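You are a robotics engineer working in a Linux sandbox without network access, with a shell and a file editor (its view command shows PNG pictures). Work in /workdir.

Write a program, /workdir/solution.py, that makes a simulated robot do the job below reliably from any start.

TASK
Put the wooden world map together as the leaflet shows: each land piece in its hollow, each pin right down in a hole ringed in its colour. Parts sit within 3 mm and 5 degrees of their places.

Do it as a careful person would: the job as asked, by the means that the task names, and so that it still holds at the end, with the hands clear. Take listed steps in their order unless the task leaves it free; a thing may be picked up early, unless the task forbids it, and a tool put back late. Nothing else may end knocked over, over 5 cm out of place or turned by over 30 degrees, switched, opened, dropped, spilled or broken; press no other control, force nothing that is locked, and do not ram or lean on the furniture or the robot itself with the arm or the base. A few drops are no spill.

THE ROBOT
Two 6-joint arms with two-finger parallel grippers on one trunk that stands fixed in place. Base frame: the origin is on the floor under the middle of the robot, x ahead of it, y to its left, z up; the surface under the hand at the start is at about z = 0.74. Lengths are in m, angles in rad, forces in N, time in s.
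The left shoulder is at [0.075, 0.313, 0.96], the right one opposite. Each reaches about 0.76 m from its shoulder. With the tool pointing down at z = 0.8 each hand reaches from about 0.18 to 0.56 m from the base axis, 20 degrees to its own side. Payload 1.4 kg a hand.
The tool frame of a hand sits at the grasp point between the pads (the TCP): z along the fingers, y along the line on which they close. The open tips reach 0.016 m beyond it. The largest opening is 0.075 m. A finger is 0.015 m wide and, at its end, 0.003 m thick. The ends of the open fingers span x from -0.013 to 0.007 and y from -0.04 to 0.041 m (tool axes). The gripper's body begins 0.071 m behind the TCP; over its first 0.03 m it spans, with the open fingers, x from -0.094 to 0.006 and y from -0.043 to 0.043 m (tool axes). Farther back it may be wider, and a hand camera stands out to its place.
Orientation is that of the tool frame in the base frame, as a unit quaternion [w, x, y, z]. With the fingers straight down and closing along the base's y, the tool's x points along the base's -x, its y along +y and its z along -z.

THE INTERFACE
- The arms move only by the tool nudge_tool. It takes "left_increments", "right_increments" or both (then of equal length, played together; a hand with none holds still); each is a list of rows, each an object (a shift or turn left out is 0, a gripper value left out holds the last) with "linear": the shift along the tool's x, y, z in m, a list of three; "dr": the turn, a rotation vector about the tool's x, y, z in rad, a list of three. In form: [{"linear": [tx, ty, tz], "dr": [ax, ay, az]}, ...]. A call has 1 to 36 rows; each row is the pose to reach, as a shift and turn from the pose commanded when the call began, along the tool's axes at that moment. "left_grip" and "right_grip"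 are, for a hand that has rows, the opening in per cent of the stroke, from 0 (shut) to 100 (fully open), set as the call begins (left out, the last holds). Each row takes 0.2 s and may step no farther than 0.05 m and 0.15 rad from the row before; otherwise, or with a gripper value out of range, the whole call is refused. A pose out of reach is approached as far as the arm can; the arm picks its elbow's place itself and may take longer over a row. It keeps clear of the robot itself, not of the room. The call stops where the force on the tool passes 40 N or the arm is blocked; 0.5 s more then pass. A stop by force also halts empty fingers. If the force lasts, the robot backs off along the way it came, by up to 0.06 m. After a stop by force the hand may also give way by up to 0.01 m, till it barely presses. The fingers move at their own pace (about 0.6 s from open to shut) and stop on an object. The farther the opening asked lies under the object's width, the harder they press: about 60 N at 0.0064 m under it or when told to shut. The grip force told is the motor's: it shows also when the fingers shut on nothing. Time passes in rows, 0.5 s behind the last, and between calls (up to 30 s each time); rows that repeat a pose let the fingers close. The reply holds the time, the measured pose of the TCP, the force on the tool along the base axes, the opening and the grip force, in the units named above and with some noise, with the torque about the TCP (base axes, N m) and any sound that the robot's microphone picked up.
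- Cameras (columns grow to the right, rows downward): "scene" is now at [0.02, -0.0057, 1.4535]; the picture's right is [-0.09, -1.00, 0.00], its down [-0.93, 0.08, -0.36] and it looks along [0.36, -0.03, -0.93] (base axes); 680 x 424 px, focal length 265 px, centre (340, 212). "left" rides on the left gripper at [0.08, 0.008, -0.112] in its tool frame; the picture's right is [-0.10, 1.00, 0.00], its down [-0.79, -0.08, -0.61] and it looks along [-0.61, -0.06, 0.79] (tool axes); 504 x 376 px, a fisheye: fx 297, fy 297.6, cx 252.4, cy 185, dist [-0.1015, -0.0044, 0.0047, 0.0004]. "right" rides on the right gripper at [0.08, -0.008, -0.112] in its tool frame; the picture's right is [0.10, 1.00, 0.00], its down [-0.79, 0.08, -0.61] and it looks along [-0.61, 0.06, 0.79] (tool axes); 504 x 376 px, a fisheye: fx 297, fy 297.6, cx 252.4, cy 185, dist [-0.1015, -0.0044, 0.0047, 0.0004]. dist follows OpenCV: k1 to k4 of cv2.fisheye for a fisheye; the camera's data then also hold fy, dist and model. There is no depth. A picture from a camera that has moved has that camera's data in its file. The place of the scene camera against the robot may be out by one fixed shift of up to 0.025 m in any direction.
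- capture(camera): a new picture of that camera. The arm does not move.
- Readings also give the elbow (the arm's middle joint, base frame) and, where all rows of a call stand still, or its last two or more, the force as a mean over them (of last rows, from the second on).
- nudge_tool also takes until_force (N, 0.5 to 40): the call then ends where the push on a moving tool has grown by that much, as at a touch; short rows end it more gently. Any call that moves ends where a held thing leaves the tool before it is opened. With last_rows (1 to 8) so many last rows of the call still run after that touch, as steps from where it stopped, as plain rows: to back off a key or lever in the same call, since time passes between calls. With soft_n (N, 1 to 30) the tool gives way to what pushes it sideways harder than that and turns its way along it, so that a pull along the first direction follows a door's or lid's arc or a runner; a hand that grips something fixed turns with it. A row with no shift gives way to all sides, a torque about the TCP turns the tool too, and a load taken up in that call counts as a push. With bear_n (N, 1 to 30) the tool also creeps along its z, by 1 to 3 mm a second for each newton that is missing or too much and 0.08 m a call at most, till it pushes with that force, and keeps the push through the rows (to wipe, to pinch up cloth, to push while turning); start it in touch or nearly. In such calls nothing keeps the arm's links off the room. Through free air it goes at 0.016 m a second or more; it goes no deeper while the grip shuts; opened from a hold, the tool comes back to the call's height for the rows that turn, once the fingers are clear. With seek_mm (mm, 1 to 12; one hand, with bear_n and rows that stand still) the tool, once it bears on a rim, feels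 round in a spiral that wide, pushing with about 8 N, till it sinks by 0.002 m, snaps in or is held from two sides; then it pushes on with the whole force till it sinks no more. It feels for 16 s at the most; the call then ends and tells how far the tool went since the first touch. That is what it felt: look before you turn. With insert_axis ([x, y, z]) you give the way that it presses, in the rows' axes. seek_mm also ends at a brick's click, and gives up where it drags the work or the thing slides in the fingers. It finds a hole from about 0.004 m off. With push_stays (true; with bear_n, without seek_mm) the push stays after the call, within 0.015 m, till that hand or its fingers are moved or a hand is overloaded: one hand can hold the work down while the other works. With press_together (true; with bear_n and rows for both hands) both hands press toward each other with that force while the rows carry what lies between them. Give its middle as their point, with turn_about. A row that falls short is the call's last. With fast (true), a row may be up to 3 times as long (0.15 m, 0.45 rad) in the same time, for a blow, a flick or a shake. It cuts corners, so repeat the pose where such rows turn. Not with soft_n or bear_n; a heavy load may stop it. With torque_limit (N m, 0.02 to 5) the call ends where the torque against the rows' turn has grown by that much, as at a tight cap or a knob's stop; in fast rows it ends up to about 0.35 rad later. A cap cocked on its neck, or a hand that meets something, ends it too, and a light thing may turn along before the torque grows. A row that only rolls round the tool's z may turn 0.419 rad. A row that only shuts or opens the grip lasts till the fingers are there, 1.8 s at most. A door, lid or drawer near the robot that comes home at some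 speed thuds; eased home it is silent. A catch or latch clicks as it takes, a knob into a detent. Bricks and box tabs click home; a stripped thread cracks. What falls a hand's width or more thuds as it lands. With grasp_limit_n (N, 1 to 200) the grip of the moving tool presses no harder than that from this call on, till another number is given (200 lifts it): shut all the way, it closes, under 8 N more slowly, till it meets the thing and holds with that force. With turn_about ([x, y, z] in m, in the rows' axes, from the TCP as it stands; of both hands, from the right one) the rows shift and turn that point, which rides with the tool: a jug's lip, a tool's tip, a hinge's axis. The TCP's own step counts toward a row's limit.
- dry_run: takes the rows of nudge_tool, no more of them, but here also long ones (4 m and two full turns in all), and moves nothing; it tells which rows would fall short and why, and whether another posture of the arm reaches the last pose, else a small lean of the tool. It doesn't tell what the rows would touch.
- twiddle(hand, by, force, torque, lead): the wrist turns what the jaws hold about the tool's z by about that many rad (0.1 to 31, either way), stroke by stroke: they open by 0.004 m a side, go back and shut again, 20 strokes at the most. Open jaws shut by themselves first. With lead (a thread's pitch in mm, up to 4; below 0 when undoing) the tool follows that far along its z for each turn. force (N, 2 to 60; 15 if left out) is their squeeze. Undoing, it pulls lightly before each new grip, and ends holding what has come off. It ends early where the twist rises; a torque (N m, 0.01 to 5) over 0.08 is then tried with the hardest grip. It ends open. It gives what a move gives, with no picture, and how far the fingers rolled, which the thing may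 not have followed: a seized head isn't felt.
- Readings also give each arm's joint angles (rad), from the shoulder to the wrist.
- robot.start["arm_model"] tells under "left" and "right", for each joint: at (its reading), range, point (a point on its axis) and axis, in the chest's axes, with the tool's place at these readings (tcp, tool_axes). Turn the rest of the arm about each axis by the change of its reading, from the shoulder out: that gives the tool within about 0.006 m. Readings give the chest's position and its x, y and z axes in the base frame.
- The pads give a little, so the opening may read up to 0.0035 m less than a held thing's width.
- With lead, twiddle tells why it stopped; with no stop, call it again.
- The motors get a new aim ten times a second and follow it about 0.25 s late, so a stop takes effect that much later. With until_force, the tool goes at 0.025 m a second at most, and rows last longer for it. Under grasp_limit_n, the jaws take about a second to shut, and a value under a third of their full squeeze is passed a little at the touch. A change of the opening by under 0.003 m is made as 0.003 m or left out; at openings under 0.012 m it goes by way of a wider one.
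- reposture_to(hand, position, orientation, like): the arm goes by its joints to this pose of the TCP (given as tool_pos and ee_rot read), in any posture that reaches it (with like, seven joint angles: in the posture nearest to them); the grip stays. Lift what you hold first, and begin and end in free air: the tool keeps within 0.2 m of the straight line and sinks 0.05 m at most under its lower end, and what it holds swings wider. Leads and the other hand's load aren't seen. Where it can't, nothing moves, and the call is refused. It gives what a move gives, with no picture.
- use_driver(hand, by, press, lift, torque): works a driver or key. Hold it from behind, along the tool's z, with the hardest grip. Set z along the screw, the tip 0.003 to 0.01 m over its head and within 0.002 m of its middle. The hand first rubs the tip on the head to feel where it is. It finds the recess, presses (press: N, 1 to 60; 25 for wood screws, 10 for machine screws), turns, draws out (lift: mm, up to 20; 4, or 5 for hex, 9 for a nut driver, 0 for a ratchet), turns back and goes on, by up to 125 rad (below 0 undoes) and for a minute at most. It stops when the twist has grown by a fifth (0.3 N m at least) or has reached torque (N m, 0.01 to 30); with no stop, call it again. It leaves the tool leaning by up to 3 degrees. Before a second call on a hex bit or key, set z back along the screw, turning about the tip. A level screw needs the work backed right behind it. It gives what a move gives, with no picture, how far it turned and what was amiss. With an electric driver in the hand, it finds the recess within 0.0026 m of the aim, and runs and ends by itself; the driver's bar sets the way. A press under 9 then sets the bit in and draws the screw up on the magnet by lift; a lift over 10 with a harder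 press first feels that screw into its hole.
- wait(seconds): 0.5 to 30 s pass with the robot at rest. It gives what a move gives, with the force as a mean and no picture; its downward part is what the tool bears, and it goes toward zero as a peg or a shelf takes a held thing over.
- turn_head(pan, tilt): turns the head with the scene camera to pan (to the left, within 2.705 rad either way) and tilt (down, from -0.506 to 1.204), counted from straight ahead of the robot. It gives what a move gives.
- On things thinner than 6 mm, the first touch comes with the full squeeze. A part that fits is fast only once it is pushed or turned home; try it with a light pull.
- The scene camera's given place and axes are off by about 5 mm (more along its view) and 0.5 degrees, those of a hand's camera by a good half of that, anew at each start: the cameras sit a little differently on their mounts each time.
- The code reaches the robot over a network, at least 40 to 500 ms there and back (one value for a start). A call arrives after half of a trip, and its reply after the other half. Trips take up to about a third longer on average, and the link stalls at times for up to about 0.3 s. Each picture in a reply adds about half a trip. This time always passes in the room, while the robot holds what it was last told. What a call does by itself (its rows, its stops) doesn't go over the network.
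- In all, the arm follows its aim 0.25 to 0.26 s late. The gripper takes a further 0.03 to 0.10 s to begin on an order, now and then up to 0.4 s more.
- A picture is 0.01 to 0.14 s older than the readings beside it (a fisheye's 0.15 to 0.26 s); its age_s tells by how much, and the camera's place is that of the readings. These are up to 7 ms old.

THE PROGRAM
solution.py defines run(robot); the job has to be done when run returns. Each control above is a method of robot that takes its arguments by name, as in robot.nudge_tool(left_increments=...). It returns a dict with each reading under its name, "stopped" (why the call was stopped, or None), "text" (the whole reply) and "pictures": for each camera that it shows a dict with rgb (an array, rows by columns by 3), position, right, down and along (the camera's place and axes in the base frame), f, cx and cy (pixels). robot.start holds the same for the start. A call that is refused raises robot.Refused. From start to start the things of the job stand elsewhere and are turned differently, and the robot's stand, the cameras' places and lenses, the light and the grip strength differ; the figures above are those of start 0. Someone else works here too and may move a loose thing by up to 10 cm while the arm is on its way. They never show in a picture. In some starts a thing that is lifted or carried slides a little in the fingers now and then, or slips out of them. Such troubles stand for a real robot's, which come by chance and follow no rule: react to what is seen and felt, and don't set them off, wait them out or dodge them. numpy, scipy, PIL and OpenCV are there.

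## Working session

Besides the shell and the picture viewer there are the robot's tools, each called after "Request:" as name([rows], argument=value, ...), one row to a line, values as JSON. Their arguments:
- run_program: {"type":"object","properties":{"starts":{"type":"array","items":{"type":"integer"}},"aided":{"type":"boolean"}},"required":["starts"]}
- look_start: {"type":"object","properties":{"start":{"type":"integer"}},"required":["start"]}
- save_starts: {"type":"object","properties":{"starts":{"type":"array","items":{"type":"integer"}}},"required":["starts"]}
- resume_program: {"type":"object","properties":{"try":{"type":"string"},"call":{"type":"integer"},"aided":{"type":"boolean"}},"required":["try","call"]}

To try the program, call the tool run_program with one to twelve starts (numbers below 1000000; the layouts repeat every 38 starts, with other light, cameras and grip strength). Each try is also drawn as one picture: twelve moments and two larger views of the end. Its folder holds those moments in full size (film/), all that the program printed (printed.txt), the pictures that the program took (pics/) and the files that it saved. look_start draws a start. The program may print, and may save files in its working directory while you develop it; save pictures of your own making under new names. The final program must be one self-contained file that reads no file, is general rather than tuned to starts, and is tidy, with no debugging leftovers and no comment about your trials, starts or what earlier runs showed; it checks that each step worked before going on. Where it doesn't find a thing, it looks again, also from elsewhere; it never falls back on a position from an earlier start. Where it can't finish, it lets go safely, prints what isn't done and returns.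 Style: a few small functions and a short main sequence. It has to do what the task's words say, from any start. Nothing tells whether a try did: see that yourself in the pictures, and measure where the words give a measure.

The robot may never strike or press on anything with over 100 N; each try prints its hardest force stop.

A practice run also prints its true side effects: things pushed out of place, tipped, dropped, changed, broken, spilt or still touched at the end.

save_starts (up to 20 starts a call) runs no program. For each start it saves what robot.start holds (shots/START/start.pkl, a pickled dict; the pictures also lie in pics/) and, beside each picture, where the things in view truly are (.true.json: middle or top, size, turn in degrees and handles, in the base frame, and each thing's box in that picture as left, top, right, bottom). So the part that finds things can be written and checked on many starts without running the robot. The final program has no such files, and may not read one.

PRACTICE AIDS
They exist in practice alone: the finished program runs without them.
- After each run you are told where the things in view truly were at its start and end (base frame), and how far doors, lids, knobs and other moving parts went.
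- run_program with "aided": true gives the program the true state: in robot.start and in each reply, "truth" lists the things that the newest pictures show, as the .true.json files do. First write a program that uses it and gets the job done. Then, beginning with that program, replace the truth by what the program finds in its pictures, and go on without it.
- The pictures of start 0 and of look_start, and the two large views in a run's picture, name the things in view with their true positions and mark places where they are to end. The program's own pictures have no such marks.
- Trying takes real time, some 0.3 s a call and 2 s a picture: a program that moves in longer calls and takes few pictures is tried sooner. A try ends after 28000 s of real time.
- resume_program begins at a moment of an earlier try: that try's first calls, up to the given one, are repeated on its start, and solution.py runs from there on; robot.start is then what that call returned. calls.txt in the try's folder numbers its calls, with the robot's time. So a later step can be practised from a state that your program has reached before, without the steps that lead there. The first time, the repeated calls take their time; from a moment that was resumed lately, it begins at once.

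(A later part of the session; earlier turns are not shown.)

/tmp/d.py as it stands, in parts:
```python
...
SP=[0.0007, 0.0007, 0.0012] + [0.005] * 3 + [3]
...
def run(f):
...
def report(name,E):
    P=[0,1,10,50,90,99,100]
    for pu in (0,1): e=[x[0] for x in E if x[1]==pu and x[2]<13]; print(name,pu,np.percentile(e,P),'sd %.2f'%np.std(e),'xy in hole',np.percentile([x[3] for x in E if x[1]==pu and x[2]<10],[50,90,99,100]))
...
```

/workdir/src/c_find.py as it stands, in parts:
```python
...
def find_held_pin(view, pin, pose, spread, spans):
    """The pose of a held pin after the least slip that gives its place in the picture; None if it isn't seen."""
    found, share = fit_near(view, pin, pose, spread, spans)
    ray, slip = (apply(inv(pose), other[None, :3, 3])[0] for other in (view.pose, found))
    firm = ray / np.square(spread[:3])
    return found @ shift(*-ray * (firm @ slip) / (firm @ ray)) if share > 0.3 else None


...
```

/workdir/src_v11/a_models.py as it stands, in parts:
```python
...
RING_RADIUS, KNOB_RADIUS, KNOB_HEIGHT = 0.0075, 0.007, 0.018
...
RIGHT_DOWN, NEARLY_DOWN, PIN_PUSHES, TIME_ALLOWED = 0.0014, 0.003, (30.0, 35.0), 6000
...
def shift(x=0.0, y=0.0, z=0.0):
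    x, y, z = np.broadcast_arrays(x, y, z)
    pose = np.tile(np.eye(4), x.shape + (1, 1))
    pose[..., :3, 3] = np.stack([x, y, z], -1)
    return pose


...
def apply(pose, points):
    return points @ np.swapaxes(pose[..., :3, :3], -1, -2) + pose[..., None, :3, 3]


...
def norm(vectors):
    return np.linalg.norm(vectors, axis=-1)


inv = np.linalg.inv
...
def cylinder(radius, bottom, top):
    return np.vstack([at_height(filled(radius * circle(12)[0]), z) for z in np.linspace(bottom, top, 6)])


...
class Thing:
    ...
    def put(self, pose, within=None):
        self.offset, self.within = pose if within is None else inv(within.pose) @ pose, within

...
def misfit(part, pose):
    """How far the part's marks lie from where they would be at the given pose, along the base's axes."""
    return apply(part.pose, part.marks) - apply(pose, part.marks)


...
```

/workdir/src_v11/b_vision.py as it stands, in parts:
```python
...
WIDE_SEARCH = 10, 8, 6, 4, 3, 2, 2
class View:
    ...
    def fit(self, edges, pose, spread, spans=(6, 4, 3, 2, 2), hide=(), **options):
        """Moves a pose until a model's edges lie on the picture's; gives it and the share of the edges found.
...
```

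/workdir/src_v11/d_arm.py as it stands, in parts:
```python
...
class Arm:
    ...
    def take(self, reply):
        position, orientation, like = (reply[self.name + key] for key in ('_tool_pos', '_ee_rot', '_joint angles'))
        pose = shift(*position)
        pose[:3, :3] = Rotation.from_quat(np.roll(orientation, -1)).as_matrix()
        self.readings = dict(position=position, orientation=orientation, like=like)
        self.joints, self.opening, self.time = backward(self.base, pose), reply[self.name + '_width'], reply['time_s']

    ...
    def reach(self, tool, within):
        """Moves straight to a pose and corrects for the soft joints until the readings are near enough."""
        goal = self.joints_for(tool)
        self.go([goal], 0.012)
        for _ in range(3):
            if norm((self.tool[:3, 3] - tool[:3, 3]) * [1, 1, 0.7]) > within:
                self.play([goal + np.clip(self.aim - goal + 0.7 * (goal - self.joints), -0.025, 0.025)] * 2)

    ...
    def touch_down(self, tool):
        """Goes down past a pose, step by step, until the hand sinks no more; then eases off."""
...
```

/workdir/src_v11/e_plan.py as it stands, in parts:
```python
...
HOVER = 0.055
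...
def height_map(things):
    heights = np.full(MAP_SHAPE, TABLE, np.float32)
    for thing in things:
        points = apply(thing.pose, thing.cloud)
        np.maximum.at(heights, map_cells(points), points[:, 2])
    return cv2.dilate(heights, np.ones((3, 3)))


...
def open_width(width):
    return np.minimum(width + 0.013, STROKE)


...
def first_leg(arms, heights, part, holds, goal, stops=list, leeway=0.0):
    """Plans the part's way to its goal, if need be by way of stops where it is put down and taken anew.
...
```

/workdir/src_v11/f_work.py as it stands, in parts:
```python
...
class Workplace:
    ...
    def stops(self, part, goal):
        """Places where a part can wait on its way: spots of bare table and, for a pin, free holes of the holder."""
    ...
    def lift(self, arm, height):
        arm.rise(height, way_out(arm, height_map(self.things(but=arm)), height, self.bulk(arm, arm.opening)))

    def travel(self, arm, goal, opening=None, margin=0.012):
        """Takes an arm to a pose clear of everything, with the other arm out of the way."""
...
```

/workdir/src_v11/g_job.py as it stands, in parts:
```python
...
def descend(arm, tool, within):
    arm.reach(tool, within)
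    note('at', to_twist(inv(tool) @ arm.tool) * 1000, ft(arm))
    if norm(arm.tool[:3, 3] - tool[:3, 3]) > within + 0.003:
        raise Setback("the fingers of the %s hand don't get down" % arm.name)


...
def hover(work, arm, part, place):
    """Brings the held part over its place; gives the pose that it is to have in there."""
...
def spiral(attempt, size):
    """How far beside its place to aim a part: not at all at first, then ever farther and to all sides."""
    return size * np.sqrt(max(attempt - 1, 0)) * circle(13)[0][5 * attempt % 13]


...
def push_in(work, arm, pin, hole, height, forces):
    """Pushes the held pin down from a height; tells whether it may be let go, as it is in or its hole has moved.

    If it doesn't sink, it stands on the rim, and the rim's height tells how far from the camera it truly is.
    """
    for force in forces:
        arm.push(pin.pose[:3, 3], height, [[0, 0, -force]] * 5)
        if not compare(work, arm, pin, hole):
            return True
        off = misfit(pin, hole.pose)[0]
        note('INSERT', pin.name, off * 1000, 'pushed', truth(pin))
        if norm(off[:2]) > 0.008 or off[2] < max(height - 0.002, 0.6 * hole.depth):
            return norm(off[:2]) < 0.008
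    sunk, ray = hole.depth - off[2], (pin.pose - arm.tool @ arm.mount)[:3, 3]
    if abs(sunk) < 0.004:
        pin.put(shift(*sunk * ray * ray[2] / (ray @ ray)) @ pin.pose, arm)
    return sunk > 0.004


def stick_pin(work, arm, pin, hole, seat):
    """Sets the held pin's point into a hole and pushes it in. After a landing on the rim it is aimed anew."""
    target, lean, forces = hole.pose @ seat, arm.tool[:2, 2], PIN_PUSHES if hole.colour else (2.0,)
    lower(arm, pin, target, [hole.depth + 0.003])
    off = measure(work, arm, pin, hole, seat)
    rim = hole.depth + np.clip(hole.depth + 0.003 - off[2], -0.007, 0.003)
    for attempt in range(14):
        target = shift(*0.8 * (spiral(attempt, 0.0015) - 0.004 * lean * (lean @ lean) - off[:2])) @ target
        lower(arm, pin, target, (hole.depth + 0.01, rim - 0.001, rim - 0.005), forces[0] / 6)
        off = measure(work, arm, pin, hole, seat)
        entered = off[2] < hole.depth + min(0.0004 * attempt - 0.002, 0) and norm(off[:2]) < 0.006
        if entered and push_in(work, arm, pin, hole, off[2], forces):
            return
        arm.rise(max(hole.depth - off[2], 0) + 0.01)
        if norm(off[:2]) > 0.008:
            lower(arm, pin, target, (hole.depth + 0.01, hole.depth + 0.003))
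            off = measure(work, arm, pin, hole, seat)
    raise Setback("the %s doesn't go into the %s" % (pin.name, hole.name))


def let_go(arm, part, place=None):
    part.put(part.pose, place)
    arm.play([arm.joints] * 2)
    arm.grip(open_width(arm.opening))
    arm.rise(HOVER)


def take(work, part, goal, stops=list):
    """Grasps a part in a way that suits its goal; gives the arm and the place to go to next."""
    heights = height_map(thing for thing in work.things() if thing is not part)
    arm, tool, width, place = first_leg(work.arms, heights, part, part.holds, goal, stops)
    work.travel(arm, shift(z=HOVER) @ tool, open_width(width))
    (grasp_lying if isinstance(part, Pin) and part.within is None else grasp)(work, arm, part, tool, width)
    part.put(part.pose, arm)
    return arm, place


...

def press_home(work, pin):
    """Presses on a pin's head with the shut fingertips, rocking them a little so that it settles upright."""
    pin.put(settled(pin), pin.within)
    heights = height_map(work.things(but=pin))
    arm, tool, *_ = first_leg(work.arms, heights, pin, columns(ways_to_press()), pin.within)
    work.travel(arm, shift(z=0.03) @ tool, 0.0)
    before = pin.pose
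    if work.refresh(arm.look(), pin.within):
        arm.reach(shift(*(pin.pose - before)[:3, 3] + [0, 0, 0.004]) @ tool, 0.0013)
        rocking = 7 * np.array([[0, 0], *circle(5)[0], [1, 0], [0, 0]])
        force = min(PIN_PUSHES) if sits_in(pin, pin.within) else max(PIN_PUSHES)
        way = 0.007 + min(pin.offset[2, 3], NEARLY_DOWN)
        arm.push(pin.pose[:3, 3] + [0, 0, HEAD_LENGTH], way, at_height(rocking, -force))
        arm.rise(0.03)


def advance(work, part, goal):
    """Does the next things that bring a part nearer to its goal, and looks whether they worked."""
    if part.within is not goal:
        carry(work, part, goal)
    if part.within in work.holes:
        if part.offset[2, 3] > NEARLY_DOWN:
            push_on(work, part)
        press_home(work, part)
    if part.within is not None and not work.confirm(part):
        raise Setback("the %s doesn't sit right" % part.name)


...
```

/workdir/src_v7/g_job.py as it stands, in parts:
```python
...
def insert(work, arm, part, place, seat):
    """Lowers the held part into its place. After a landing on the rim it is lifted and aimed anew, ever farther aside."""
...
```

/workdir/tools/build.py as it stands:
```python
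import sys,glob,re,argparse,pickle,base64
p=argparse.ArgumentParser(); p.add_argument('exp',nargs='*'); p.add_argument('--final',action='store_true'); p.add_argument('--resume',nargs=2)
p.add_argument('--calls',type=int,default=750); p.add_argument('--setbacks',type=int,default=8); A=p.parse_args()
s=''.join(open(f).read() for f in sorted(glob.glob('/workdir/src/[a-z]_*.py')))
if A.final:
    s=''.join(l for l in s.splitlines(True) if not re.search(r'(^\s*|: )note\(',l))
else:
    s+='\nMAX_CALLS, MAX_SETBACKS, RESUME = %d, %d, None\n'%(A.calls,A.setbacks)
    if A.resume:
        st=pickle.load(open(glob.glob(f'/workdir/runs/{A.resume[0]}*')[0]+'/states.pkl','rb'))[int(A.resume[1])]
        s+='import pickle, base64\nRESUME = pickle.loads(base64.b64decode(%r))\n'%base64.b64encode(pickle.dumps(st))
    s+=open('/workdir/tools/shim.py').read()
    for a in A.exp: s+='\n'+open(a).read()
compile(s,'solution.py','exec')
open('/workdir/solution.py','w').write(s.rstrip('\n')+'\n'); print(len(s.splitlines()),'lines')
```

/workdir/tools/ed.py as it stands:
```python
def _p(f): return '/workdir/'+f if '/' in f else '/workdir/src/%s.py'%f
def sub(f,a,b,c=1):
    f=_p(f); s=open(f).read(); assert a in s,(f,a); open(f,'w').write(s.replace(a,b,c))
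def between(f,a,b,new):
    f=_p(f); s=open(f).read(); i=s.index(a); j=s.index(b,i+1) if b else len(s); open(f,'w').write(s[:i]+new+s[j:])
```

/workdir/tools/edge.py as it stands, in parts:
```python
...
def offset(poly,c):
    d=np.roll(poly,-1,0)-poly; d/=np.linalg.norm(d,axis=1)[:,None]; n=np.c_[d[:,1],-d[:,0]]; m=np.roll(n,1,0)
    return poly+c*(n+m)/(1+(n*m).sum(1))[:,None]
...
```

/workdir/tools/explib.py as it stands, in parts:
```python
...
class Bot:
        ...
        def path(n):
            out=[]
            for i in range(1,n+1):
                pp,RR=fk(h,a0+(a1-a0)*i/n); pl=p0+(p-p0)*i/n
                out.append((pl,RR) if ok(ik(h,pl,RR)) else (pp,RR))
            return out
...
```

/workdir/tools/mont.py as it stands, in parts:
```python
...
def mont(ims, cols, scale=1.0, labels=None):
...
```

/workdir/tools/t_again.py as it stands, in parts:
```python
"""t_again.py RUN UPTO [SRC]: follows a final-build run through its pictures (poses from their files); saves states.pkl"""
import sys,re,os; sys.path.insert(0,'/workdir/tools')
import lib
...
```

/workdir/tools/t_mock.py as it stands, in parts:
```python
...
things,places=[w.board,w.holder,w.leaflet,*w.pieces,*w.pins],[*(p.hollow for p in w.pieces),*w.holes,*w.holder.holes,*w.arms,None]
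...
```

```bash
cd /workdir && cat > /tmp/f.py <<'E'
import sys; sys.path.insert(0,'/tmp')
from d import *
class H: pass
def mk(th,hide=False,proj=False,foot=True):
    def f(v,p,pose,s):
        h=H(); h.pose=s['hole']; h.cloud=cylinder(RING_RADIUS,0,0.0001)
        g,sh=v.fit(p.edges,pose,SP,WIDE_SEARCH[2:],[h]*hide,foot=foot)
        if proj:
            ray,slip=(apply(inv(pose),o[None,:3,3])[0] for o in (v.pose,g)); firm=ray/np.square(SP[:3]); g=g@shift(*-ray*(firm@slip)/(firm@ray))
        return g if sh>th else pose
    return f
for name,f in (('old',old),('none',none),('.7',mk(.7)),('.7p',mk(.7,proj=True)),('.85',mk(.85)),('.85p',mk(.85,proj=True)),('.95p',mk(.95,proj=True)),('hide .7p',mk(.7,True,True)),('hide .85p',mk(.85,True,True))):
    E=[x for x in run(f) if x[5]['tilt']<45]; report(name,E); print('     n<-2:',sum(x[0]<-2 for x in E if not x[1] and x[2]<13))
E
python /tmp/f.py; grep -n "class Place" -A14 src/a_models.py
```

```text
old 0 [-5.86 -2.72 -0.93 -0.12  0.5   1.25  5.13] sd 0.85 xy in hole [0.44 0.85 2.23 2.69]
old 1 [-7.56 -5.4  -2.01 -0.8  -0.15  0.92  4.79] sd 1.06 xy in hole [0.59 1.17 1.91 2.96]
     n<-2: 13
none 0 [-2.78 -2.33 -1.02 -0.42  0.17  1.34  4.66] sd 0.69 xy in hole [0.46 0.85 1.51 2.83]
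none 1 [-7.09 -5.52 -1.54 -0.51 -0.05  0.53  4.18] sd 1.02 xy in hole [0.48 1.08 1.9  3.73]
     n<-2: 9
.7 0 [-2.42 -1.73 -0.82 -0.14  0.51  0.99  5.07] sd 0.64 xy in hole [0.43 0.83 1.43 2.23]
.7 1 [-6.96 -4.63 -1.84 -0.74 -0.15  0.65  4.72] sd 0.96 xy in hole [0.57 1.15 1.79 2.15]
     n<-2: 1
.7p 0 [-2.43 -1.73 -0.81 -0.15  0.49  1.05  5.  ] sd 0.64 xy in hole [0.42 0.82 1.43 2.21]
.7p 1 [-6.96 -4.64 -1.83 -0.73 -0.14  0.72  4.63] sd 0.96 xy in hole [0.57 1.14 1.81 2.15]
     n<-2: 1
.85 0 [-2.39 -1.71 -0.8  -0.15  0.51  1.34  5.07] sd 0.66 xy in hole [0.44 0.82 1.52 2.44]
.85 1 [-6.96 -5.21 -1.78 -0.69  0.03  0.52  4.72] sd 1.00 xy in hole [0.57 1.13 1.88 2.15]
     n<-2: 2
.85p 0 [-2.4  -1.71 -0.79 -0.18  0.47  1.34  5.  ] sd 0.65 xy in hole [0.42 0.83 1.51 2.44]
.85p 1 [-6.96 -5.22 -1.76 -0.67  0.03  0.48  4.63] sd 1.00 xy in hole [0.57 1.11 1.86 2.15]
     n<-2: 2
.95p 0 [-2.53 -1.88 -0.84 -0.2   0.46  1.34  5.  ] sd 0.68 xy in hole [0.42 0.82 1.51 2.44]
.95p 1 [-7.15 -4.54 -1.75 -0.57  0.17  0.58  4.63] sd 1.02 xy in hole [0.54 1.05 1.86 2.15]
     n<-2: 4
hide .7p 0 [-2.63 -1.88 -0.89 -0.19  0.46  1.14  5.47] sd 0.71 xy in hole [0.43 0.83 1.26 1.89]
hide .7p 1 [-7.23 -5.26 -1.17 -0.27  0.28  0.76  5.01] sd 1.06 xy in hole [0.46 1.04 1.9  2.85]
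     n<-2: 4
hide .85p 0 [-2.61 -1.79 -0.84 -0.18  0.48  1.34  5.47] sd 0.71 xy in hole [0.43 0.83 1.26 2.44]
hide .85p 1 [-7.23 -5.26 -1.15 -0.22  0.26  0.66  5.01] sd 1.04 xy in hole [0.46 1.03 1.92 2.85]
     n<-2: 3
209:class Place(Thing):
210-    """Where a part may be put: a hollow, a hole or a spot on the bare table."""
211-
212-    def __init__(self, name, pose, within=None, depth=0.0, colour=None):
213-        super().__init__(name, pose, within)
214-        self.depth, self.colour = depth, colour
215-        self.cloud = cylinder(RING_RADIUS + 0.001, 0, 0)
216-
217-
218-class Slab(Thing):
219-    """A flat wooden part: a land piece or the pin holder. Its frame is in the middle of its underside."""
220-
221-    def __init__(self, name, outline, tint, holes=(), knob=None, thick=0.014, board=None):
222-        super().__init__(name)
223-        outline = np.reshape(outline, (-1, 2)) / 1000
```

```bash
cd /workdir && cat > /tmp/e.py <<'E'
import sys; sys.path.insert(0,'/workdir/tools')
from ed import *
sub('c_find',"if share > 0.3 else None","if share > 0.75 else None")
sub('c_find',"""gives its place in the picture; None if it isn't seen.""","""gives its place in the picture; None if that isn't clear.""")
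sub('g_job','''        target = shift(*0.8 * (spiral(attempt, 0.0015) - 0.004 * lean * (lean @ lean) - off[:2])) @ target
''','''        aside = spiral(attempt, 0.0015)
        target = shift(*0.8 * (aside - 0.004 * lean * (lean @ lean) - off[:2])) @ target
''')
sub('g_job',"and norm(off[:2]) < 0.006\n","and norm(off[:2]) < 0.003 + norm(aside)\n")
sub('g_job',"    return sunk > 0.004\n","    return sunk > 0.004 and norm(off[:2]) < 0.0025\n")
E
python /tmp/e.py; for s in 583:560 589:160 595:590; do python tools/t_again.py 043_start${s%:*} ${s#*:} src_v11 > /tmp/${s%:*}.txt 2>&1; tail -1 /tmp/${s%:*}.txt; done; for s in 583:535:549 589:140:153 595:560:575; do IFS=: read n a b <<< $s; sed -n "$a,${b}p" runs/043_start$n/calls.txt | tr '\n' ';'; echo; done
```

```text
END at 560 left
END at 148 right
END at 167 scene
535 1161.2 s nudge_tool;536 1162.8 s nudge_tool;537 1166.2 s nudge_tool;538 1168.2 s nudge_tool;539 1168.3 s capture;540 1169.8 s nudge_tool;541 1170.7 s nudge_tool;542 1171.7 s nudge_tool;543 1172.7 s nudge_tool;544 1172.8 s dry_run;545 1176.2 s nudge_tool;546 1179.0 s nudge_tool;547 1179.8 s reposture_to;548 1181.0 s nudge_tool;549 1183.6 s nudge_tool;
140 297.3 s nudge_tool;141 297.3 s capture;142 300.5 s nudge_tool;143 305.0 s nudge_tool;144 305.1 s capture;145 307.3 s nudge_tool;146 307.3 s capture;147 310.6 s nudge_tool;148 310.6 s capture;149 314.2 s nudge_tool;150 317.8 s nudge_tool;151 318.6 s reposture_to;152 319.5 s nudge_tool;153 323.9 s nudge_tool;
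560 1377.5 s nudge_tool;561 1382.6 s nudge_tool;562 1382.9 s capture;563 1385.6 s nudge_tool;564 1385.9 s capture;565 1389.9 s nudge_tool;566 1390.2 s capture;567 1390.7 s dry_run;568 1393.5 s nudge_tool;569 1393.8 s capture;570 1395.3 s nudge_tool;571 1397.2 s nudge_tool;572 1400.8 s nudge_tool;573 1401.8 s reposture_to;574 1403.1 s nudge_tool;575 1405.6 s nudge_tool;
```

```bash
cd /workdir && show(){ awk -v a=$2 -v b=$3 '{c=substr($1,2)+0} c>=a&&c<=b' /tmp/$1.txt | grep -v "refresh.*\] $" | sed 's/  */ /g' | cut -c1-150; }; show 583 515 560; echo; show 589 130 148;  sed -n "153,175p" runs/043_start589/calls.txt | tr '\n' ';'
```

```text
 [520 p572 t0] at [-0. -0. -0. 0. -0. -0.] 
 [522 p574 t0] at [-0. -0. -0. 0. -0. -0.] 
 [522 p574 t0] width 12.0 10.4
 [526 p578 t0] PUSHED 1 [-0. -0. 0. 0. 0. 0.] 18
 [530 p582 t0] INSERT blue pin [-2.66 2.05 7.56] pushed 
 [530 p582 t0] PUSHED 1 [-0. -0. 0. 0. 0. 0.] 22
 [534 p586 t0] INSERT blue pin [-3.39 1.2 7.67] pushed 
 [534 p586 t0] plan blue pin right to hole in North America [ 0.41 -0.02] cost 0.47 hold 0 lean 0.15 leeway 0.0
 [539 p592 t0] PUSHED 1 [-0. -0. 0. 0. 0. 0.] 32
 [550 p603 t0] refresh blue pin 0.08 [ 0. 0.02 0. -0.04 0. -0. ] LOW
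 [550 p603 t0] refresh blue pin 0.00 [ 0. 0. 4. 0. -0. 0.] LOW
 [550 p603 t0] refresh blue pin 0.08 [ 0.23 0.18 7.93 -0.75 0.97 -0.02] LOW
 [550 p603 t0] refresh blue pin 0.04 [ -0.01 0. 0. -2.42 -12.25 0.05] LOW
 [550 p603 t0] refresh blue pin 0.00 [ 0. 0. 4. 0. -0. 0.] LOW
 [550 p603 t0] refresh blue pin 0.38 [ 0.28 0.32 14.37 -135.69 143.9 -1.01] LOW
 [550 p603 t0] CHECK blue pin proud None 
 [552 p605 t0] refresh blue pin 0.08 [-0.01 -0.03 0. 0.07 -0.02 0. ] LOW
 [552 p605 t0] refresh blue pin 0.00 [ 0. 0. 4. -0. -0. 0.] LOW
 [552 p605 t0] refresh blue pin 0.15 [ 0.04 -0.19 11.33 0.72 0.05 -0. ] LOW
 [552 p605 t0] refresh blue pin 0.02 [ 0.03 -0.09 0. 78.1 28.76 0.48] LOW
 [552 p605 t0] refresh blue pin 0.00 [ 0. 0. 4. -0. -0. 0.] LOW
 [552 p605 t0] refresh blue pin 0.19 [ 0.05 -0.15 11.27 184.52 50.82 0.12] LOW
 [552 p605 t0] CHECK blue pin proud None 
 [556 p609 t0] refresh blue pin 0.00 [ 0.12 0.1 0. -0.23 0.27 -0.01] LOW
 [556 p609 t0] refresh blue pin 0.00 [-0. -0. 4. 0. 0. -0.] LOW
 [556 p609 t0] refresh blue pin 0.09 [ 0.37 0.28 8. -1.16 1.56 -0.03] LOW
 [556 p609 t0] refresh blue pin 0.04 [ 0.09 0.07 -0. -65.14 77.68 -0.11] LOW
 [556 p609 t0] refresh blue pin 0.38 [ 0.02 0.07 11.33 -118.07 109.53 -0.46] LOW
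 [556 p609 t0] refresh blue pin 0.38 [ 0.03 0.05 12.03 -97.11 129.52 -1.14] LOW
 [556 p609 t0] CHECK blue pin proud None 
 [558 p611 t0] refresh blue pin 0.00 [-0.02 0.05 0. -0.12 -0.04 -0. ] LOW
 [558 p611 t0] refresh blue pin 0.00 [ 0. 0. 4. -0. -0. 0.] LOW
 [558 p611 t0] refresh blue pin 0.15 [ 0.04 -0.17 10.65 0.69 0.06 0. ] LOW
 [558 p611 t0] refresh blue pin 0.04 [ -0.03 0.07 0. -65.56 -22.37 -0.05] LOW
 [558 p611 t0] refresh blue pin 0.00 [ 0. 0. 4. -0. -0. 0.] LOW
 [558 p611 t0] refresh blue pin 0.17 [ 0.03 -0.1 10.25 132.94 20.31 0.04] LOW
 [558 p611 t0] CHECK blue pin proud None 
 [560 p613 t0] refresh blue pin 0.00 [ 0.12 -0.06 -0. 0.14 0.27 -0.01] LOW
 [560 p613 t0] refresh blue pin 0.00 [ 0. 0. 4. -0. 0. 0.] LOW
 [560 p613 t0] refresh blue pin 0.00 [ 0. -0. 8. -0. 0. 0.] LOW
 [560 p613 t0] refresh blue pin 0.04 [ -0.04 0.03 0.01 -24.42 -33.82 0.22] LOW
 [560 p613 t0] refresh blue pin 0.00 [ 0. 0. 4. -0. 0. 0.] LOW
 [560 p613 t0] refresh blue pin 0.00 [ 0. -0. 8. -0. 0. 0.] LOW
 [560 p613 t0] CHECK blue pin proud None 
 [560 p613 t0] SETBACK the blue pin doesn't sit right

 [132 p161 t0] candidate Australia level 0.740 score 0.59 share 0.98 gap -2.7 [ 449.08 -510.13 737.42]
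 [132 p161 t0] candidate Australia level 0.740 score 0.41 share 0.58 gap -1.6 [ 448.52 -509.47 738.39]
 [132 p161 t0] candidate Australia level 0.761 score 0.67 share 0.98 gap -2.7 [ 448.88 -510.22 737.59]
 [132 p161 t0] candidate Australia level 0.761 score 0.47 share 0.98 gap -2.7 [ 448.71 -510.21 737.78]
 [132 p161 t0] plan Australia right to hollow [ 0.26 -0.26] cost 0.67 hold 54 lean 0.01 leeway 0.0
 [134 p164 t0] at [-0. -0. -0. 0. -0. 0.] 
 [136 p166 t0] at [-0. -0. -0. 0. -0. 0.] 
 [136 p166 t0] width 46.9 45.3
 [146 p177 t0] INSERT Australia [-1.07 -0.13 8.32] [1.7 6.81 1.16] 
 [148 p179 t0] INSERT Australia [0.97 0.91 4.16] [31.12 6.51 -5.59] 
153 323.9 s nudge_tool;154 326.0 s nudge_tool;155 327.0 s nudge_tool;156 327.9 s nudge_tool;157 328.9 s nudge_tool;158 330.4 s nudge_tool;159 333.8 s nudge_tool;160 337.0 s nudge_tool;161 337.0 s capture;162 340.3 s nudge_tool;163 340.3 s capture;164 341.9 s nudge_tool;165 342.0 s capture;166 343.2 s nudge_tool;167 344.1 s nudge_tool;168 345.1 s nudge_tool;169 346.6 s nudge_tool;170 346.7 s capture;171 349.9 s nudge_tool;172 354.3 s nudge_tool;173 354.4 s capture;174 356.6 s nudge_tool;175 356.7 s capture;
```

```bash
cd /workdir && show(){ awk -v a=$2 -v b=$3 '{c=substr($1,2)+0} c>=a&&c<=b' /tmp/$1.txt | grep -v "refresh \(board\|North\|pin hol\).*\] $" | sed 's/  */ /g' | cut -c1-150; }; show 583 480 535; cat > tools/zoom.py <<'E'
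"""zoom.py RUN from to [half] [scale]: crops round the fingertips"""
import cv2,numpy as np,glob,sys
sys.path.insert(0,'/workdir/tools'); from mont import mont
h=int(sys.argv[4]) if len(sys.argv)>4 else 60; sc=float(sys.argv[5]) if len(sys.argv)>5 else 2.5
fs=[f for f in sorted(glob.glob(f'/workdir/runs/{sys.argv[1]}/pics/*.png'),key=lambda f:int(f.split('/')[-1].split('_')[0])) if int(sys.argv[2])<=int(f.split('/')[-1].split('_')[0])<=int(sys.argv[3]) and 'scene' not in f]
cv2.imwrite('/workdir/v/m.png',mont([(255*(cv2.imread(f)[135-h:135+h,252-h:252+h]/255.)**0.65).astype('uint8') for f in fs],6,sc,[f.split('/')[-1][:-4] for f in fs]))
E
python tools/zoom.py 043_start583 545 611 70 2
```

```text
 [480 p531 t0] refresh South America 1.00 [ 0.16 -0.11 1.16 0.73 0.81 2.93] 
 [480 p531 t0] PUSHED 1 [-0. -0. -0. 0. 0. 0.] 27
 [488 p539 t0] refresh South America 1.00 [ 0.07 -0.41 0.21 0.71 0.82 -0.58] 
 [488 p539 t0] refresh green pin 1.00 [-0.04 -0.03 -0.77 0.1 0.48 0.01] 
 [488 p539 t0] refresh green pin 0.43 [ 0.02 0.02 4. -0.13 0.03 -0. ] LOW
 [488 p539 t0] refresh green pin 0.30 [ 0.09 0.12 11.41 -0.35 0.31 -0. ] LOW
 [488 p539 t0] CHECK green pin proud 0.0 
 [488 p539 t0] plan blue pin left to hole in North America [ 0.41 -0.01] cost 0.15 hold 0 lean 0.01 leeway 0.0
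 [491 p542 t0] refresh blue pin 1.00 [ 0.37 -0.12 -0. 0.13 0.42 0.01] 
 [491 p542 t0] at [-0. 0. -0. -0. -0.01 -0. ] 
 [493 p544 t0] refresh blue pin 1.00 [ 0. 0.08 -0.05 -0.42 -0.25 -0. ] 
 [493 p544 t0] at [-0. 0. -0. -0. -0.01 -0. ] 
 [493 p544 t0] width 12.0 10.4
 [500 p551 t0] refresh blue pin 0.40 [-0.41 0.08 0.06 -0.02 -0.07 -0. ] LOW
 [502 p553 t0] refresh blue pin 0.60 [ 1.91 1.11 -2.88 -0.51 -0.16 0. ] 
 [502 p553 t0] INSERT blue pin [ 1.89 0.41 16.16] [-1.18 -2.36 1.38] 
 [504 p556 t0] refresh blue pin 0.28 [ 0.05 0.51 -0.92 -0.18 -0.09 0. ] LOW
 [504 p556 t0] refresh blue pin UNSEEN
 [504 p556 t0] INSERT blue pin [-1.25 1.31 8.07] [0.33 1.32 6. ] 
 [504 p556 t0] PUSHED 1 [ 0. 0. -0. 0. 0. -0.] 20
 [508 p560 t0] refresh blue pin 0.21 [ 0.29 0.7 -1.39 -0.27 0.13 -0. ] LOW
 [508 p560 t0] refresh blue pin UNSEEN
 [508 p560 t0] INSERT blue pin [-2.24 0.8 8.09] pushed 
 [508 p560 t0] PUSHED 1 [ 0. 0. -0. 0. 0. -0.] 22
 [512 p564 t0] refresh blue pin 0.54 [-2.26 0.81 -0.22 -0.21 -0.43 -0. ] LOW
 [512 p564 t0] INSERT blue pin [-3.94 2.19 7.82] pushed 
 [512 p564 t0] plan blue pin right to hole in North America [ 0.42 -0.01] cost 0.30 hold 1 lean 0.14 leeway 0.0
 [520 p572 t0] refresh blue pin 1.00 [-3.26 0.26 -0.58 -0.06 -4.32 0.11] 
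 [520 p572 t0] at [-0. -0. -0. 0. -0. -0.] 
 [522 p574 t0] refresh blue pin 1.00 [ 0.48 0.76 -0.16 -0.7 1.48 0.16] 
 [522 p574 t0] at [-0. -0. -0. 0. -0. -0.] 
 [522 p574 t0] width 12.0 10.4
 [526 p578 t0] PUSHED 1 [-0. -0. 0. 0. 0. 0.] 18
 [530 p582 t0] refresh blue pin 1.00 [-0.1 0.29 0.56 -0.21 -0.16 -0. ] 
 [530 p582 t0] INSERT blue pin [-2.66 2.05 7.56] pushed 
 [530 p582 t0] PUSHED 1 [-0. -0. 0. 0. 0. 0.] 22
 [534 p586 t0] refresh blue pin 0.92 [-0.23 0.16 0.12 0.07 0.25 -0. ] 
 [534 p586 t0] INSERT blue pin [-3.39 1.2 7.67] pushed 
 [534 p586 t0] plan blue pin right to hole in North America [ 0.41 -0.02] cost 0.47 hold 0 lean 0.15 leeway 0.0
```

View /workdir/v/m.png

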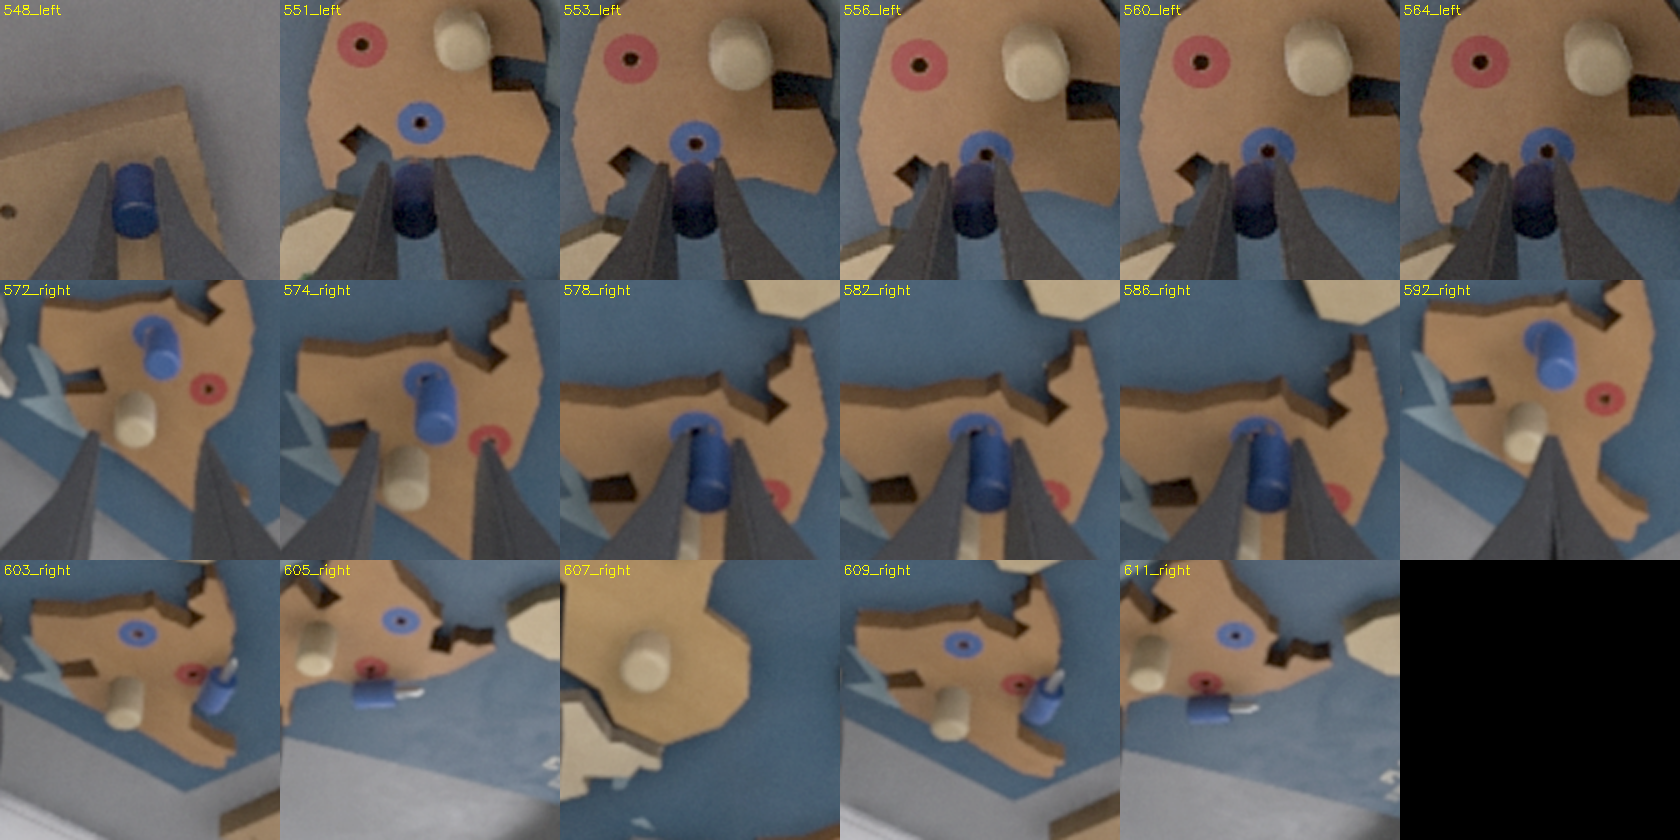

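```bash
cd /workdir && cat > /tmp/e.py <<'E'
import sys; sys.path.insert(0,'/workdir/tools')
from ed import *
between('g_job','def take(work','def press_home(','''def take(work, part, goal):
    """Grasps a part in a way that suits its goal; gives the arm and the place to go to next."""
    heights = height_map(thing for thing in work.things() if thing is not part)
    arm, tool, width, place = first_leg(work.arms, heights, part, part.holds, goal, lambda: work.stops(part, goal))
    work.travel(arm, shift(z=HOVER) @ tool, open_width(width))
    (grasp_lying if isinstance(part, Pin) and part.within is None else grasp)(work, arm, part, tool, width)
    part.put(part.pose, arm)
    return arm, place


def deliver(work, arm, part, place):
    work.lift(arm, 0.04)
    seat = hover(work, arm, part, place)
    if place.depth:
        (stick_pin if isinstance(part, Pin) else fit_piece)(work, arm, part, place, seat)
    else:
        arm.touch_down(place.pose @ seat @ inv(part.offset))


def carry(work, part, goal):
    """Takes a part one leg toward its goal. A pin that is part way in is pushed on, held so that it can't tilt."""
    part_way_in = isinstance(part, Pin) and part.within is goal
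    arm, place = take(work, part, goal)
    if part_way_in and push_in(work, arm, part, goal, min(misfit(part, goal.pose)[0, 2], 0.009), PIN_PUSHES):
        place = goal
    else:
        deliver(work, arm, part, place)
    let_go(arm, part, place if place.depth else None)


''')
sub('g_job','''        arm.reach(shift(*(pin.pose - before)[:3, 3] + [0, 0, 0.004]) @ tool, 0.0013)''','''        descend(arm, shift(*(pin.pose - before)[:3, 3] + [0, 0, 0.004]) @ tool, 0.0013)''')
between('g_job','''    if part.within is not goal:
        carry(''','    if part.within is not None and not work.confirm','''    seen_in_there = part.within is goal
    if not seen_in_there or part.offset[2, 3] > NEARLY_DOWN:
        carry(work, part, goal)
    if part.within in work.holes and (seen_in_there or part.offset[2, 3] < NEARLY_DOWN):
        press_home(work, part)
''')
E
python /tmp/e.py; python tools/t_mock.py 038_start557 | tail -2; grep -n "def first_leg" -A42 src/e_plan.py
```

```text
The map is complete.
316 1048.4000000000008
157:def first_leg(arms, heights, part, holds, goal, stops=list, leeway=0.0):
158-    """Plans the part's way to its goal, if need be by way of stops where it is put down and taken anew.
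159-
160-    Gives the arm, the tool's pose for the grasp, the width held and the place to go to. The hold chosen counts as a
161-    little worse from then on, so that a second try differs from the first.
162-    """
163-    widths, own = (np.tile(column, len(arms)) for column in holds[1:])
164-
165-    def costs_at(pose):
166-        return map(np.concatenate, zip(*(grasp_costs(arm, heights, part, pose, holds, leeway) for arm in arms)))
167-
168-    (tools, start), (last_tools, end) = costs_at(part.pose), costs_at(goal.pose)
169-    places, costs, onward = [goal], (end + 15 * np.maximum(slant(last_tools) - 0.65, 0))[None], np.zeros(1)
170-    if (start + own + costs).min() > 1.8 and np.isfinite(start).any():
171-        places += stops()
172-        costs = np.array([costs[0], *(list(costs_at(place.pose))[1] for place in places[1:])])
173-        onward = np.append(0, np.full(len(costs) - 1, np.inf))
174-        for _ in range(4):
175-            onward[1:] = 1.2 + (costs[1:] + own + (costs + onward[:, None]).min(0)).min(1)
176-    total = start + own + costs + onward[:, None]
177-    if np.isfinite(total).any():
178-        stop, k = np.unravel_index(total.argmin(), total.shape)
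179-        holds[2][k % len(holds[2])] += 0.5
180-        note('plan', part.name, arms[k * len(arms) // len(own)].name, 'to', places[stop].name, places[stop].pose[:2, 3], 'cost %.2f' % total.min(), 'hold', k % len(holds[0]), 'lean %.2f' % slant(tools[k]), 'leeway', leeway)
181-        return arms[k * len(arms) // len(own)], tools[k], widths[k], places[stop]
182-    if leeway:
183-        raise Setback('no way to take the %s to its place' % part.name)
184-    return first_leg(arms, heights, part, holds, goal, stops, 0.002)
185-
186-
187-def way_out(arm, heights, height, cloud):
188-    """How far a load has to be drawn aside before it can rise by that height: out from under the base plate."""
189-    for reach in np.arange(0, 0.12, 0.01):
190-        asides = reach * circle(16)[0]
191-        ways = shift(*np.moveaxis(np.linspace(0, 1.2, 13)[:, None, None] * asides, -1, 0), LOW_LIFT) @ arm.tool
192-        ways = np.concatenate([ways, shift(z=height - LOW_LIFT) @ ways[8:]])
193-        gaps = np.where(np.isfinite(posture_cost(arm, ways, 0)), clearance(heights, ways, cloud), -1).min(0)
194-        if gaps.max() > 0:
195-            return asides[gaps.argmax()]
196-    return np.zeros(2)
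197-
198-
199-def free_path(arm, heights, goal, cloud, margin):
```

```bash
cd /workdir && cp -r src src_v12 && python tools/build.py --calls 900 --setbacks 8
```

```text
1852 lines
```

Request:
run_program(starts=[574,583,610,613,616,619,622,625,628,631,634,637], aided=true)

```text
start 574: the program ran to its end; ended at 1304 s after 543 calls; force stops 0; side effects: none; picture: runs/045_start574/film.png
truly, at the start (base frame, m): map board middle [0.342, 0.015, 0.749], turned -83.0 degrees; north america piece middle [0.247, 0.386, 0.756], turned -68.0 degrees; south america piece middle [0.358, 0.515, 0.747], turned 19.0 degrees; greenland piece middle [0.503, 0.236, 0.747], turned 168.0 degrees; africa piece middle [0.56, -0.172, 0.756], turned -171.0 degrees; europe piece middle [0.55, -0.363, 0.747], turned 93.0 degrees; asia piece middle [0.348, -0.351, 0.756], turned -112.0 degrees; australia piece middle [0.647, -0.328, 0.747], turned -39.0 degrees; blue map pin middle [0.467, 0.454, 0.761], turned -90.0 degrees; green map pin middle [0.466, 0.418, 0.761], turned -90.0 degrees; red map pin middle [0.466, 0.382, 0.761], turned -90.0 degrees; yellow map pin middle [0.466, 0.346, 0.761], turned -90.0 degrees; blue map pin middle [0.503, 0.453, 0.761], turned -90.0 degrees; green map pin middle [0.502, 0.417, 0.761], turned -90.0 degrees; red map pin middle [0.502, 0.381, 0.761], turned -90.0 degrees; yellow map pin middle [0.502, 0.345, 0.761], turned -90.0 degrees
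truly, at the end (base frame, m): map board middle [0.342, 0.015, 0.749], turned -83.0 degrees; north america piece middle [0.364, 0.158, 0.77], turned -83.0 degrees; south america piece middle [0.283, 0.084, 0.761], turned -83.0 degrees; greenland piece middle [0.417, 0.085, 0.761], turned -83.0 degrees; africa piece middle [0.325, 0.001, 0.77], turned -83.0 degrees; europe piece middle [0.403, 0.0, 0.761], turned -83.0 degrees; asia piece middle [0.397, -0.099, 0.77], turned -83.0 degrees; australia piece middle [0.304, -0.141, 0.761], turned -83.0 degrees; blue map pin middle [0.305, -0.142, 0.771], turned 88.0 degrees; green map pin middle [0.295, 0.085, 0.771], turned -154.0 degrees; red map pin middle [0.36, 0.159, 0.771], turned -134.0 degrees; yellow map pin middle [0.302, -0.013, 0.771], turned -153.0 degrees; blue map pin middle [0.362, 0.127, 0.771], turned -143.0 degrees; green map pin middle [0.383, -0.104, 0.771], turned 97.0 degrees; red map pin middle [0.406, -0.014, 0.771], turned -144.0 degrees; yellow map pin middle [0.372, -0.066, 0.771], turned 167.0 degrees
                                                                                                                                                                                                                                                                                                                                                                                                                                                                                                                                                                                                                                                                                                                                                                                                                                                                                                                                                                                                                                                                                                                                                                                                                                                                                                                                                       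                                                                                                                                                                                                                                                                                                                                                                                                                                                                                                                                                                                                                                                                                                                                                                                                                                                                                                                                                                                                                                                                                                                                                                                                
real 2163 s, cpu 32 s, setbacks 0 undone []

start 583: the program ran to its end; ended at 1224 s after 540 calls; force stops 0; side effects: none; picture: runs/045_start583/film.png
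truly, at the start (base frame, m): map board middle [0.379, -0.119, 0.749], turned -89.0 degrees; north america piece middle [0.247, 0.201, 0.756], turned -78.0 degrees; south america piece middle [0.429, 0.387, 0.747], turned 17.0 degrees; greenland piece middle [0.383, 0.198, 0.747], turned 93.0 degrees; africa piece middle [0.44, -0.448, 0.756], turned -86.0 degrees; europe piece middle [0.486, -0.566, 0.747], turned 65.0 degrees; asia piece middle [0.283, -0.477, 0.756], turned -78.0 degrees; australia piece middle [0.59, -0.33, 0.747], turned 66.0 degrees; blue map pin middle [0.459, 0.293, 0.761], turned -83.0 degrees; green map pin middle [0.463, 0.257, 0.761], turned -83.0 degrees; red map pin middle [0.468, 0.221, 0.761], turned -83.0 degrees; yellow map pin middle [0.472, 0.186, 0.761], turned -83.0 degrees; blue map pin middle [0.495, 0.297, 0.761], turned -83.0 degrees; green map pin middle [0.499, 0.262, 0.761], turned -83.0 degrees; red map pin middle [0.503, 0.226, 0.761], turned -83.0 degrees; yellow map pin middle [0.508, 0.19, 0.761], turned -83.0 degrees
truly, at the end (base frame, m): map board middle [0.379, -0.119, 0.749], turned -89.0 degrees; north america piece middle [0.415, 0.021, 0.77], turned -88.0 degrees; south america piece middle [0.327, -0.045, 0.761], turned -88.0 degrees; greenland piece middle [0.461, -0.056, 0.761], turned -89.0 degrees; africa piece middle [0.361, -0.132, 0.77], turned -88.0 degrees; europe piece middle [0.438, -0.139, 0.761], turned -88.0 degrees; asia piece middle [0.423, -0.237, 0.77], turned -89.0 degrees; australia piece middle [0.326, -0.271, 0.761], turned -89.0 degrees; blue map pin middle [0.411, -0.009, 0.771], turned 162.0 degrees; green map pin middle [0.34, -0.044, 0.771], turned -169.0 degrees; red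 map pin middle [0.412, 0.022, 0.771], turned -60.0 degrees; yellow map pin middle [0.336, -0.143, 0.771], turned -129.0 degrees; blue map pin middle [0.327, -0.272, 0.771], turned -139.0 degrees; green map pin middle [0.408, -0.24, 0.771], turned -139.0 degrees; yellow map pin middle [0.401, -0.201, 0.771], turned -129.0 degrees
                                                                                                                                                                                                                                                                                                                                                                                                                                                                                                                                                                                                                                                                                                                                                                                                                                                                                                                                                                                                                                                                                                                                                                                                                                                                                                                                                                                                                                                                                                                                                                                                                                                                                                                                                                                                                                                                                                                                                                                                                                                                                                                                                    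                                                                                                                                                                                                                                                                                                                                                                                                   
real 2056 s, cpu 31 s, setbacks 0 undone []

start 610: the program ran to its end; ended at 1146 s after 543 calls; force stops 0; side effects: none; picture: runs/045_start610/film.png
truly, at the start (base frame, m): map board middle [0.391, -0.034, 0.749], turned -89.0 degrees; north america piece middle [0.344, 0.33, 0.756], turned -86.0 degrees; south america piece middle [0.499, 0.463, 0.747], turned 71.0 degrees; greenland piece middle [0.445, 0.301, 0.747], turned -91.0 degrees; africa piece middle [0.432, -0.359, 0.756], turned -92.0 degrees; europe piece middle [0.572, -0.516, 0.747], turned 2.0 degrees; asia piece middle [0.278, -0.387, 0.756], turned -105.0 degrees; australia piece middle [0.537, -0.384, 0.747], turned 20.0 degrees; blue map pin middle [0.534, 0.349, 0.761], turned -73.0 degrees; green map pin middle [0.545, 0.314, 0.761], turned -73.0 degrees; red map pin middle [0.556, 0.28, 0.761], turned -73.0 degrees; yellow map pin middle [0.566, 0.245, 0.761], turned -73.0 degrees; blue map pin middle [0.569, 0.359, 0.761], turned -73.0 degrees; green map pin middle [0.579, 0.325, 0.761], turned -73.0 degrees; red map pin middle [0.59, 0.29, 0.761], turned -73.0 degrees; yellow map pin middle [0.601, 0.256, 0.761], turned -73.0 degrees
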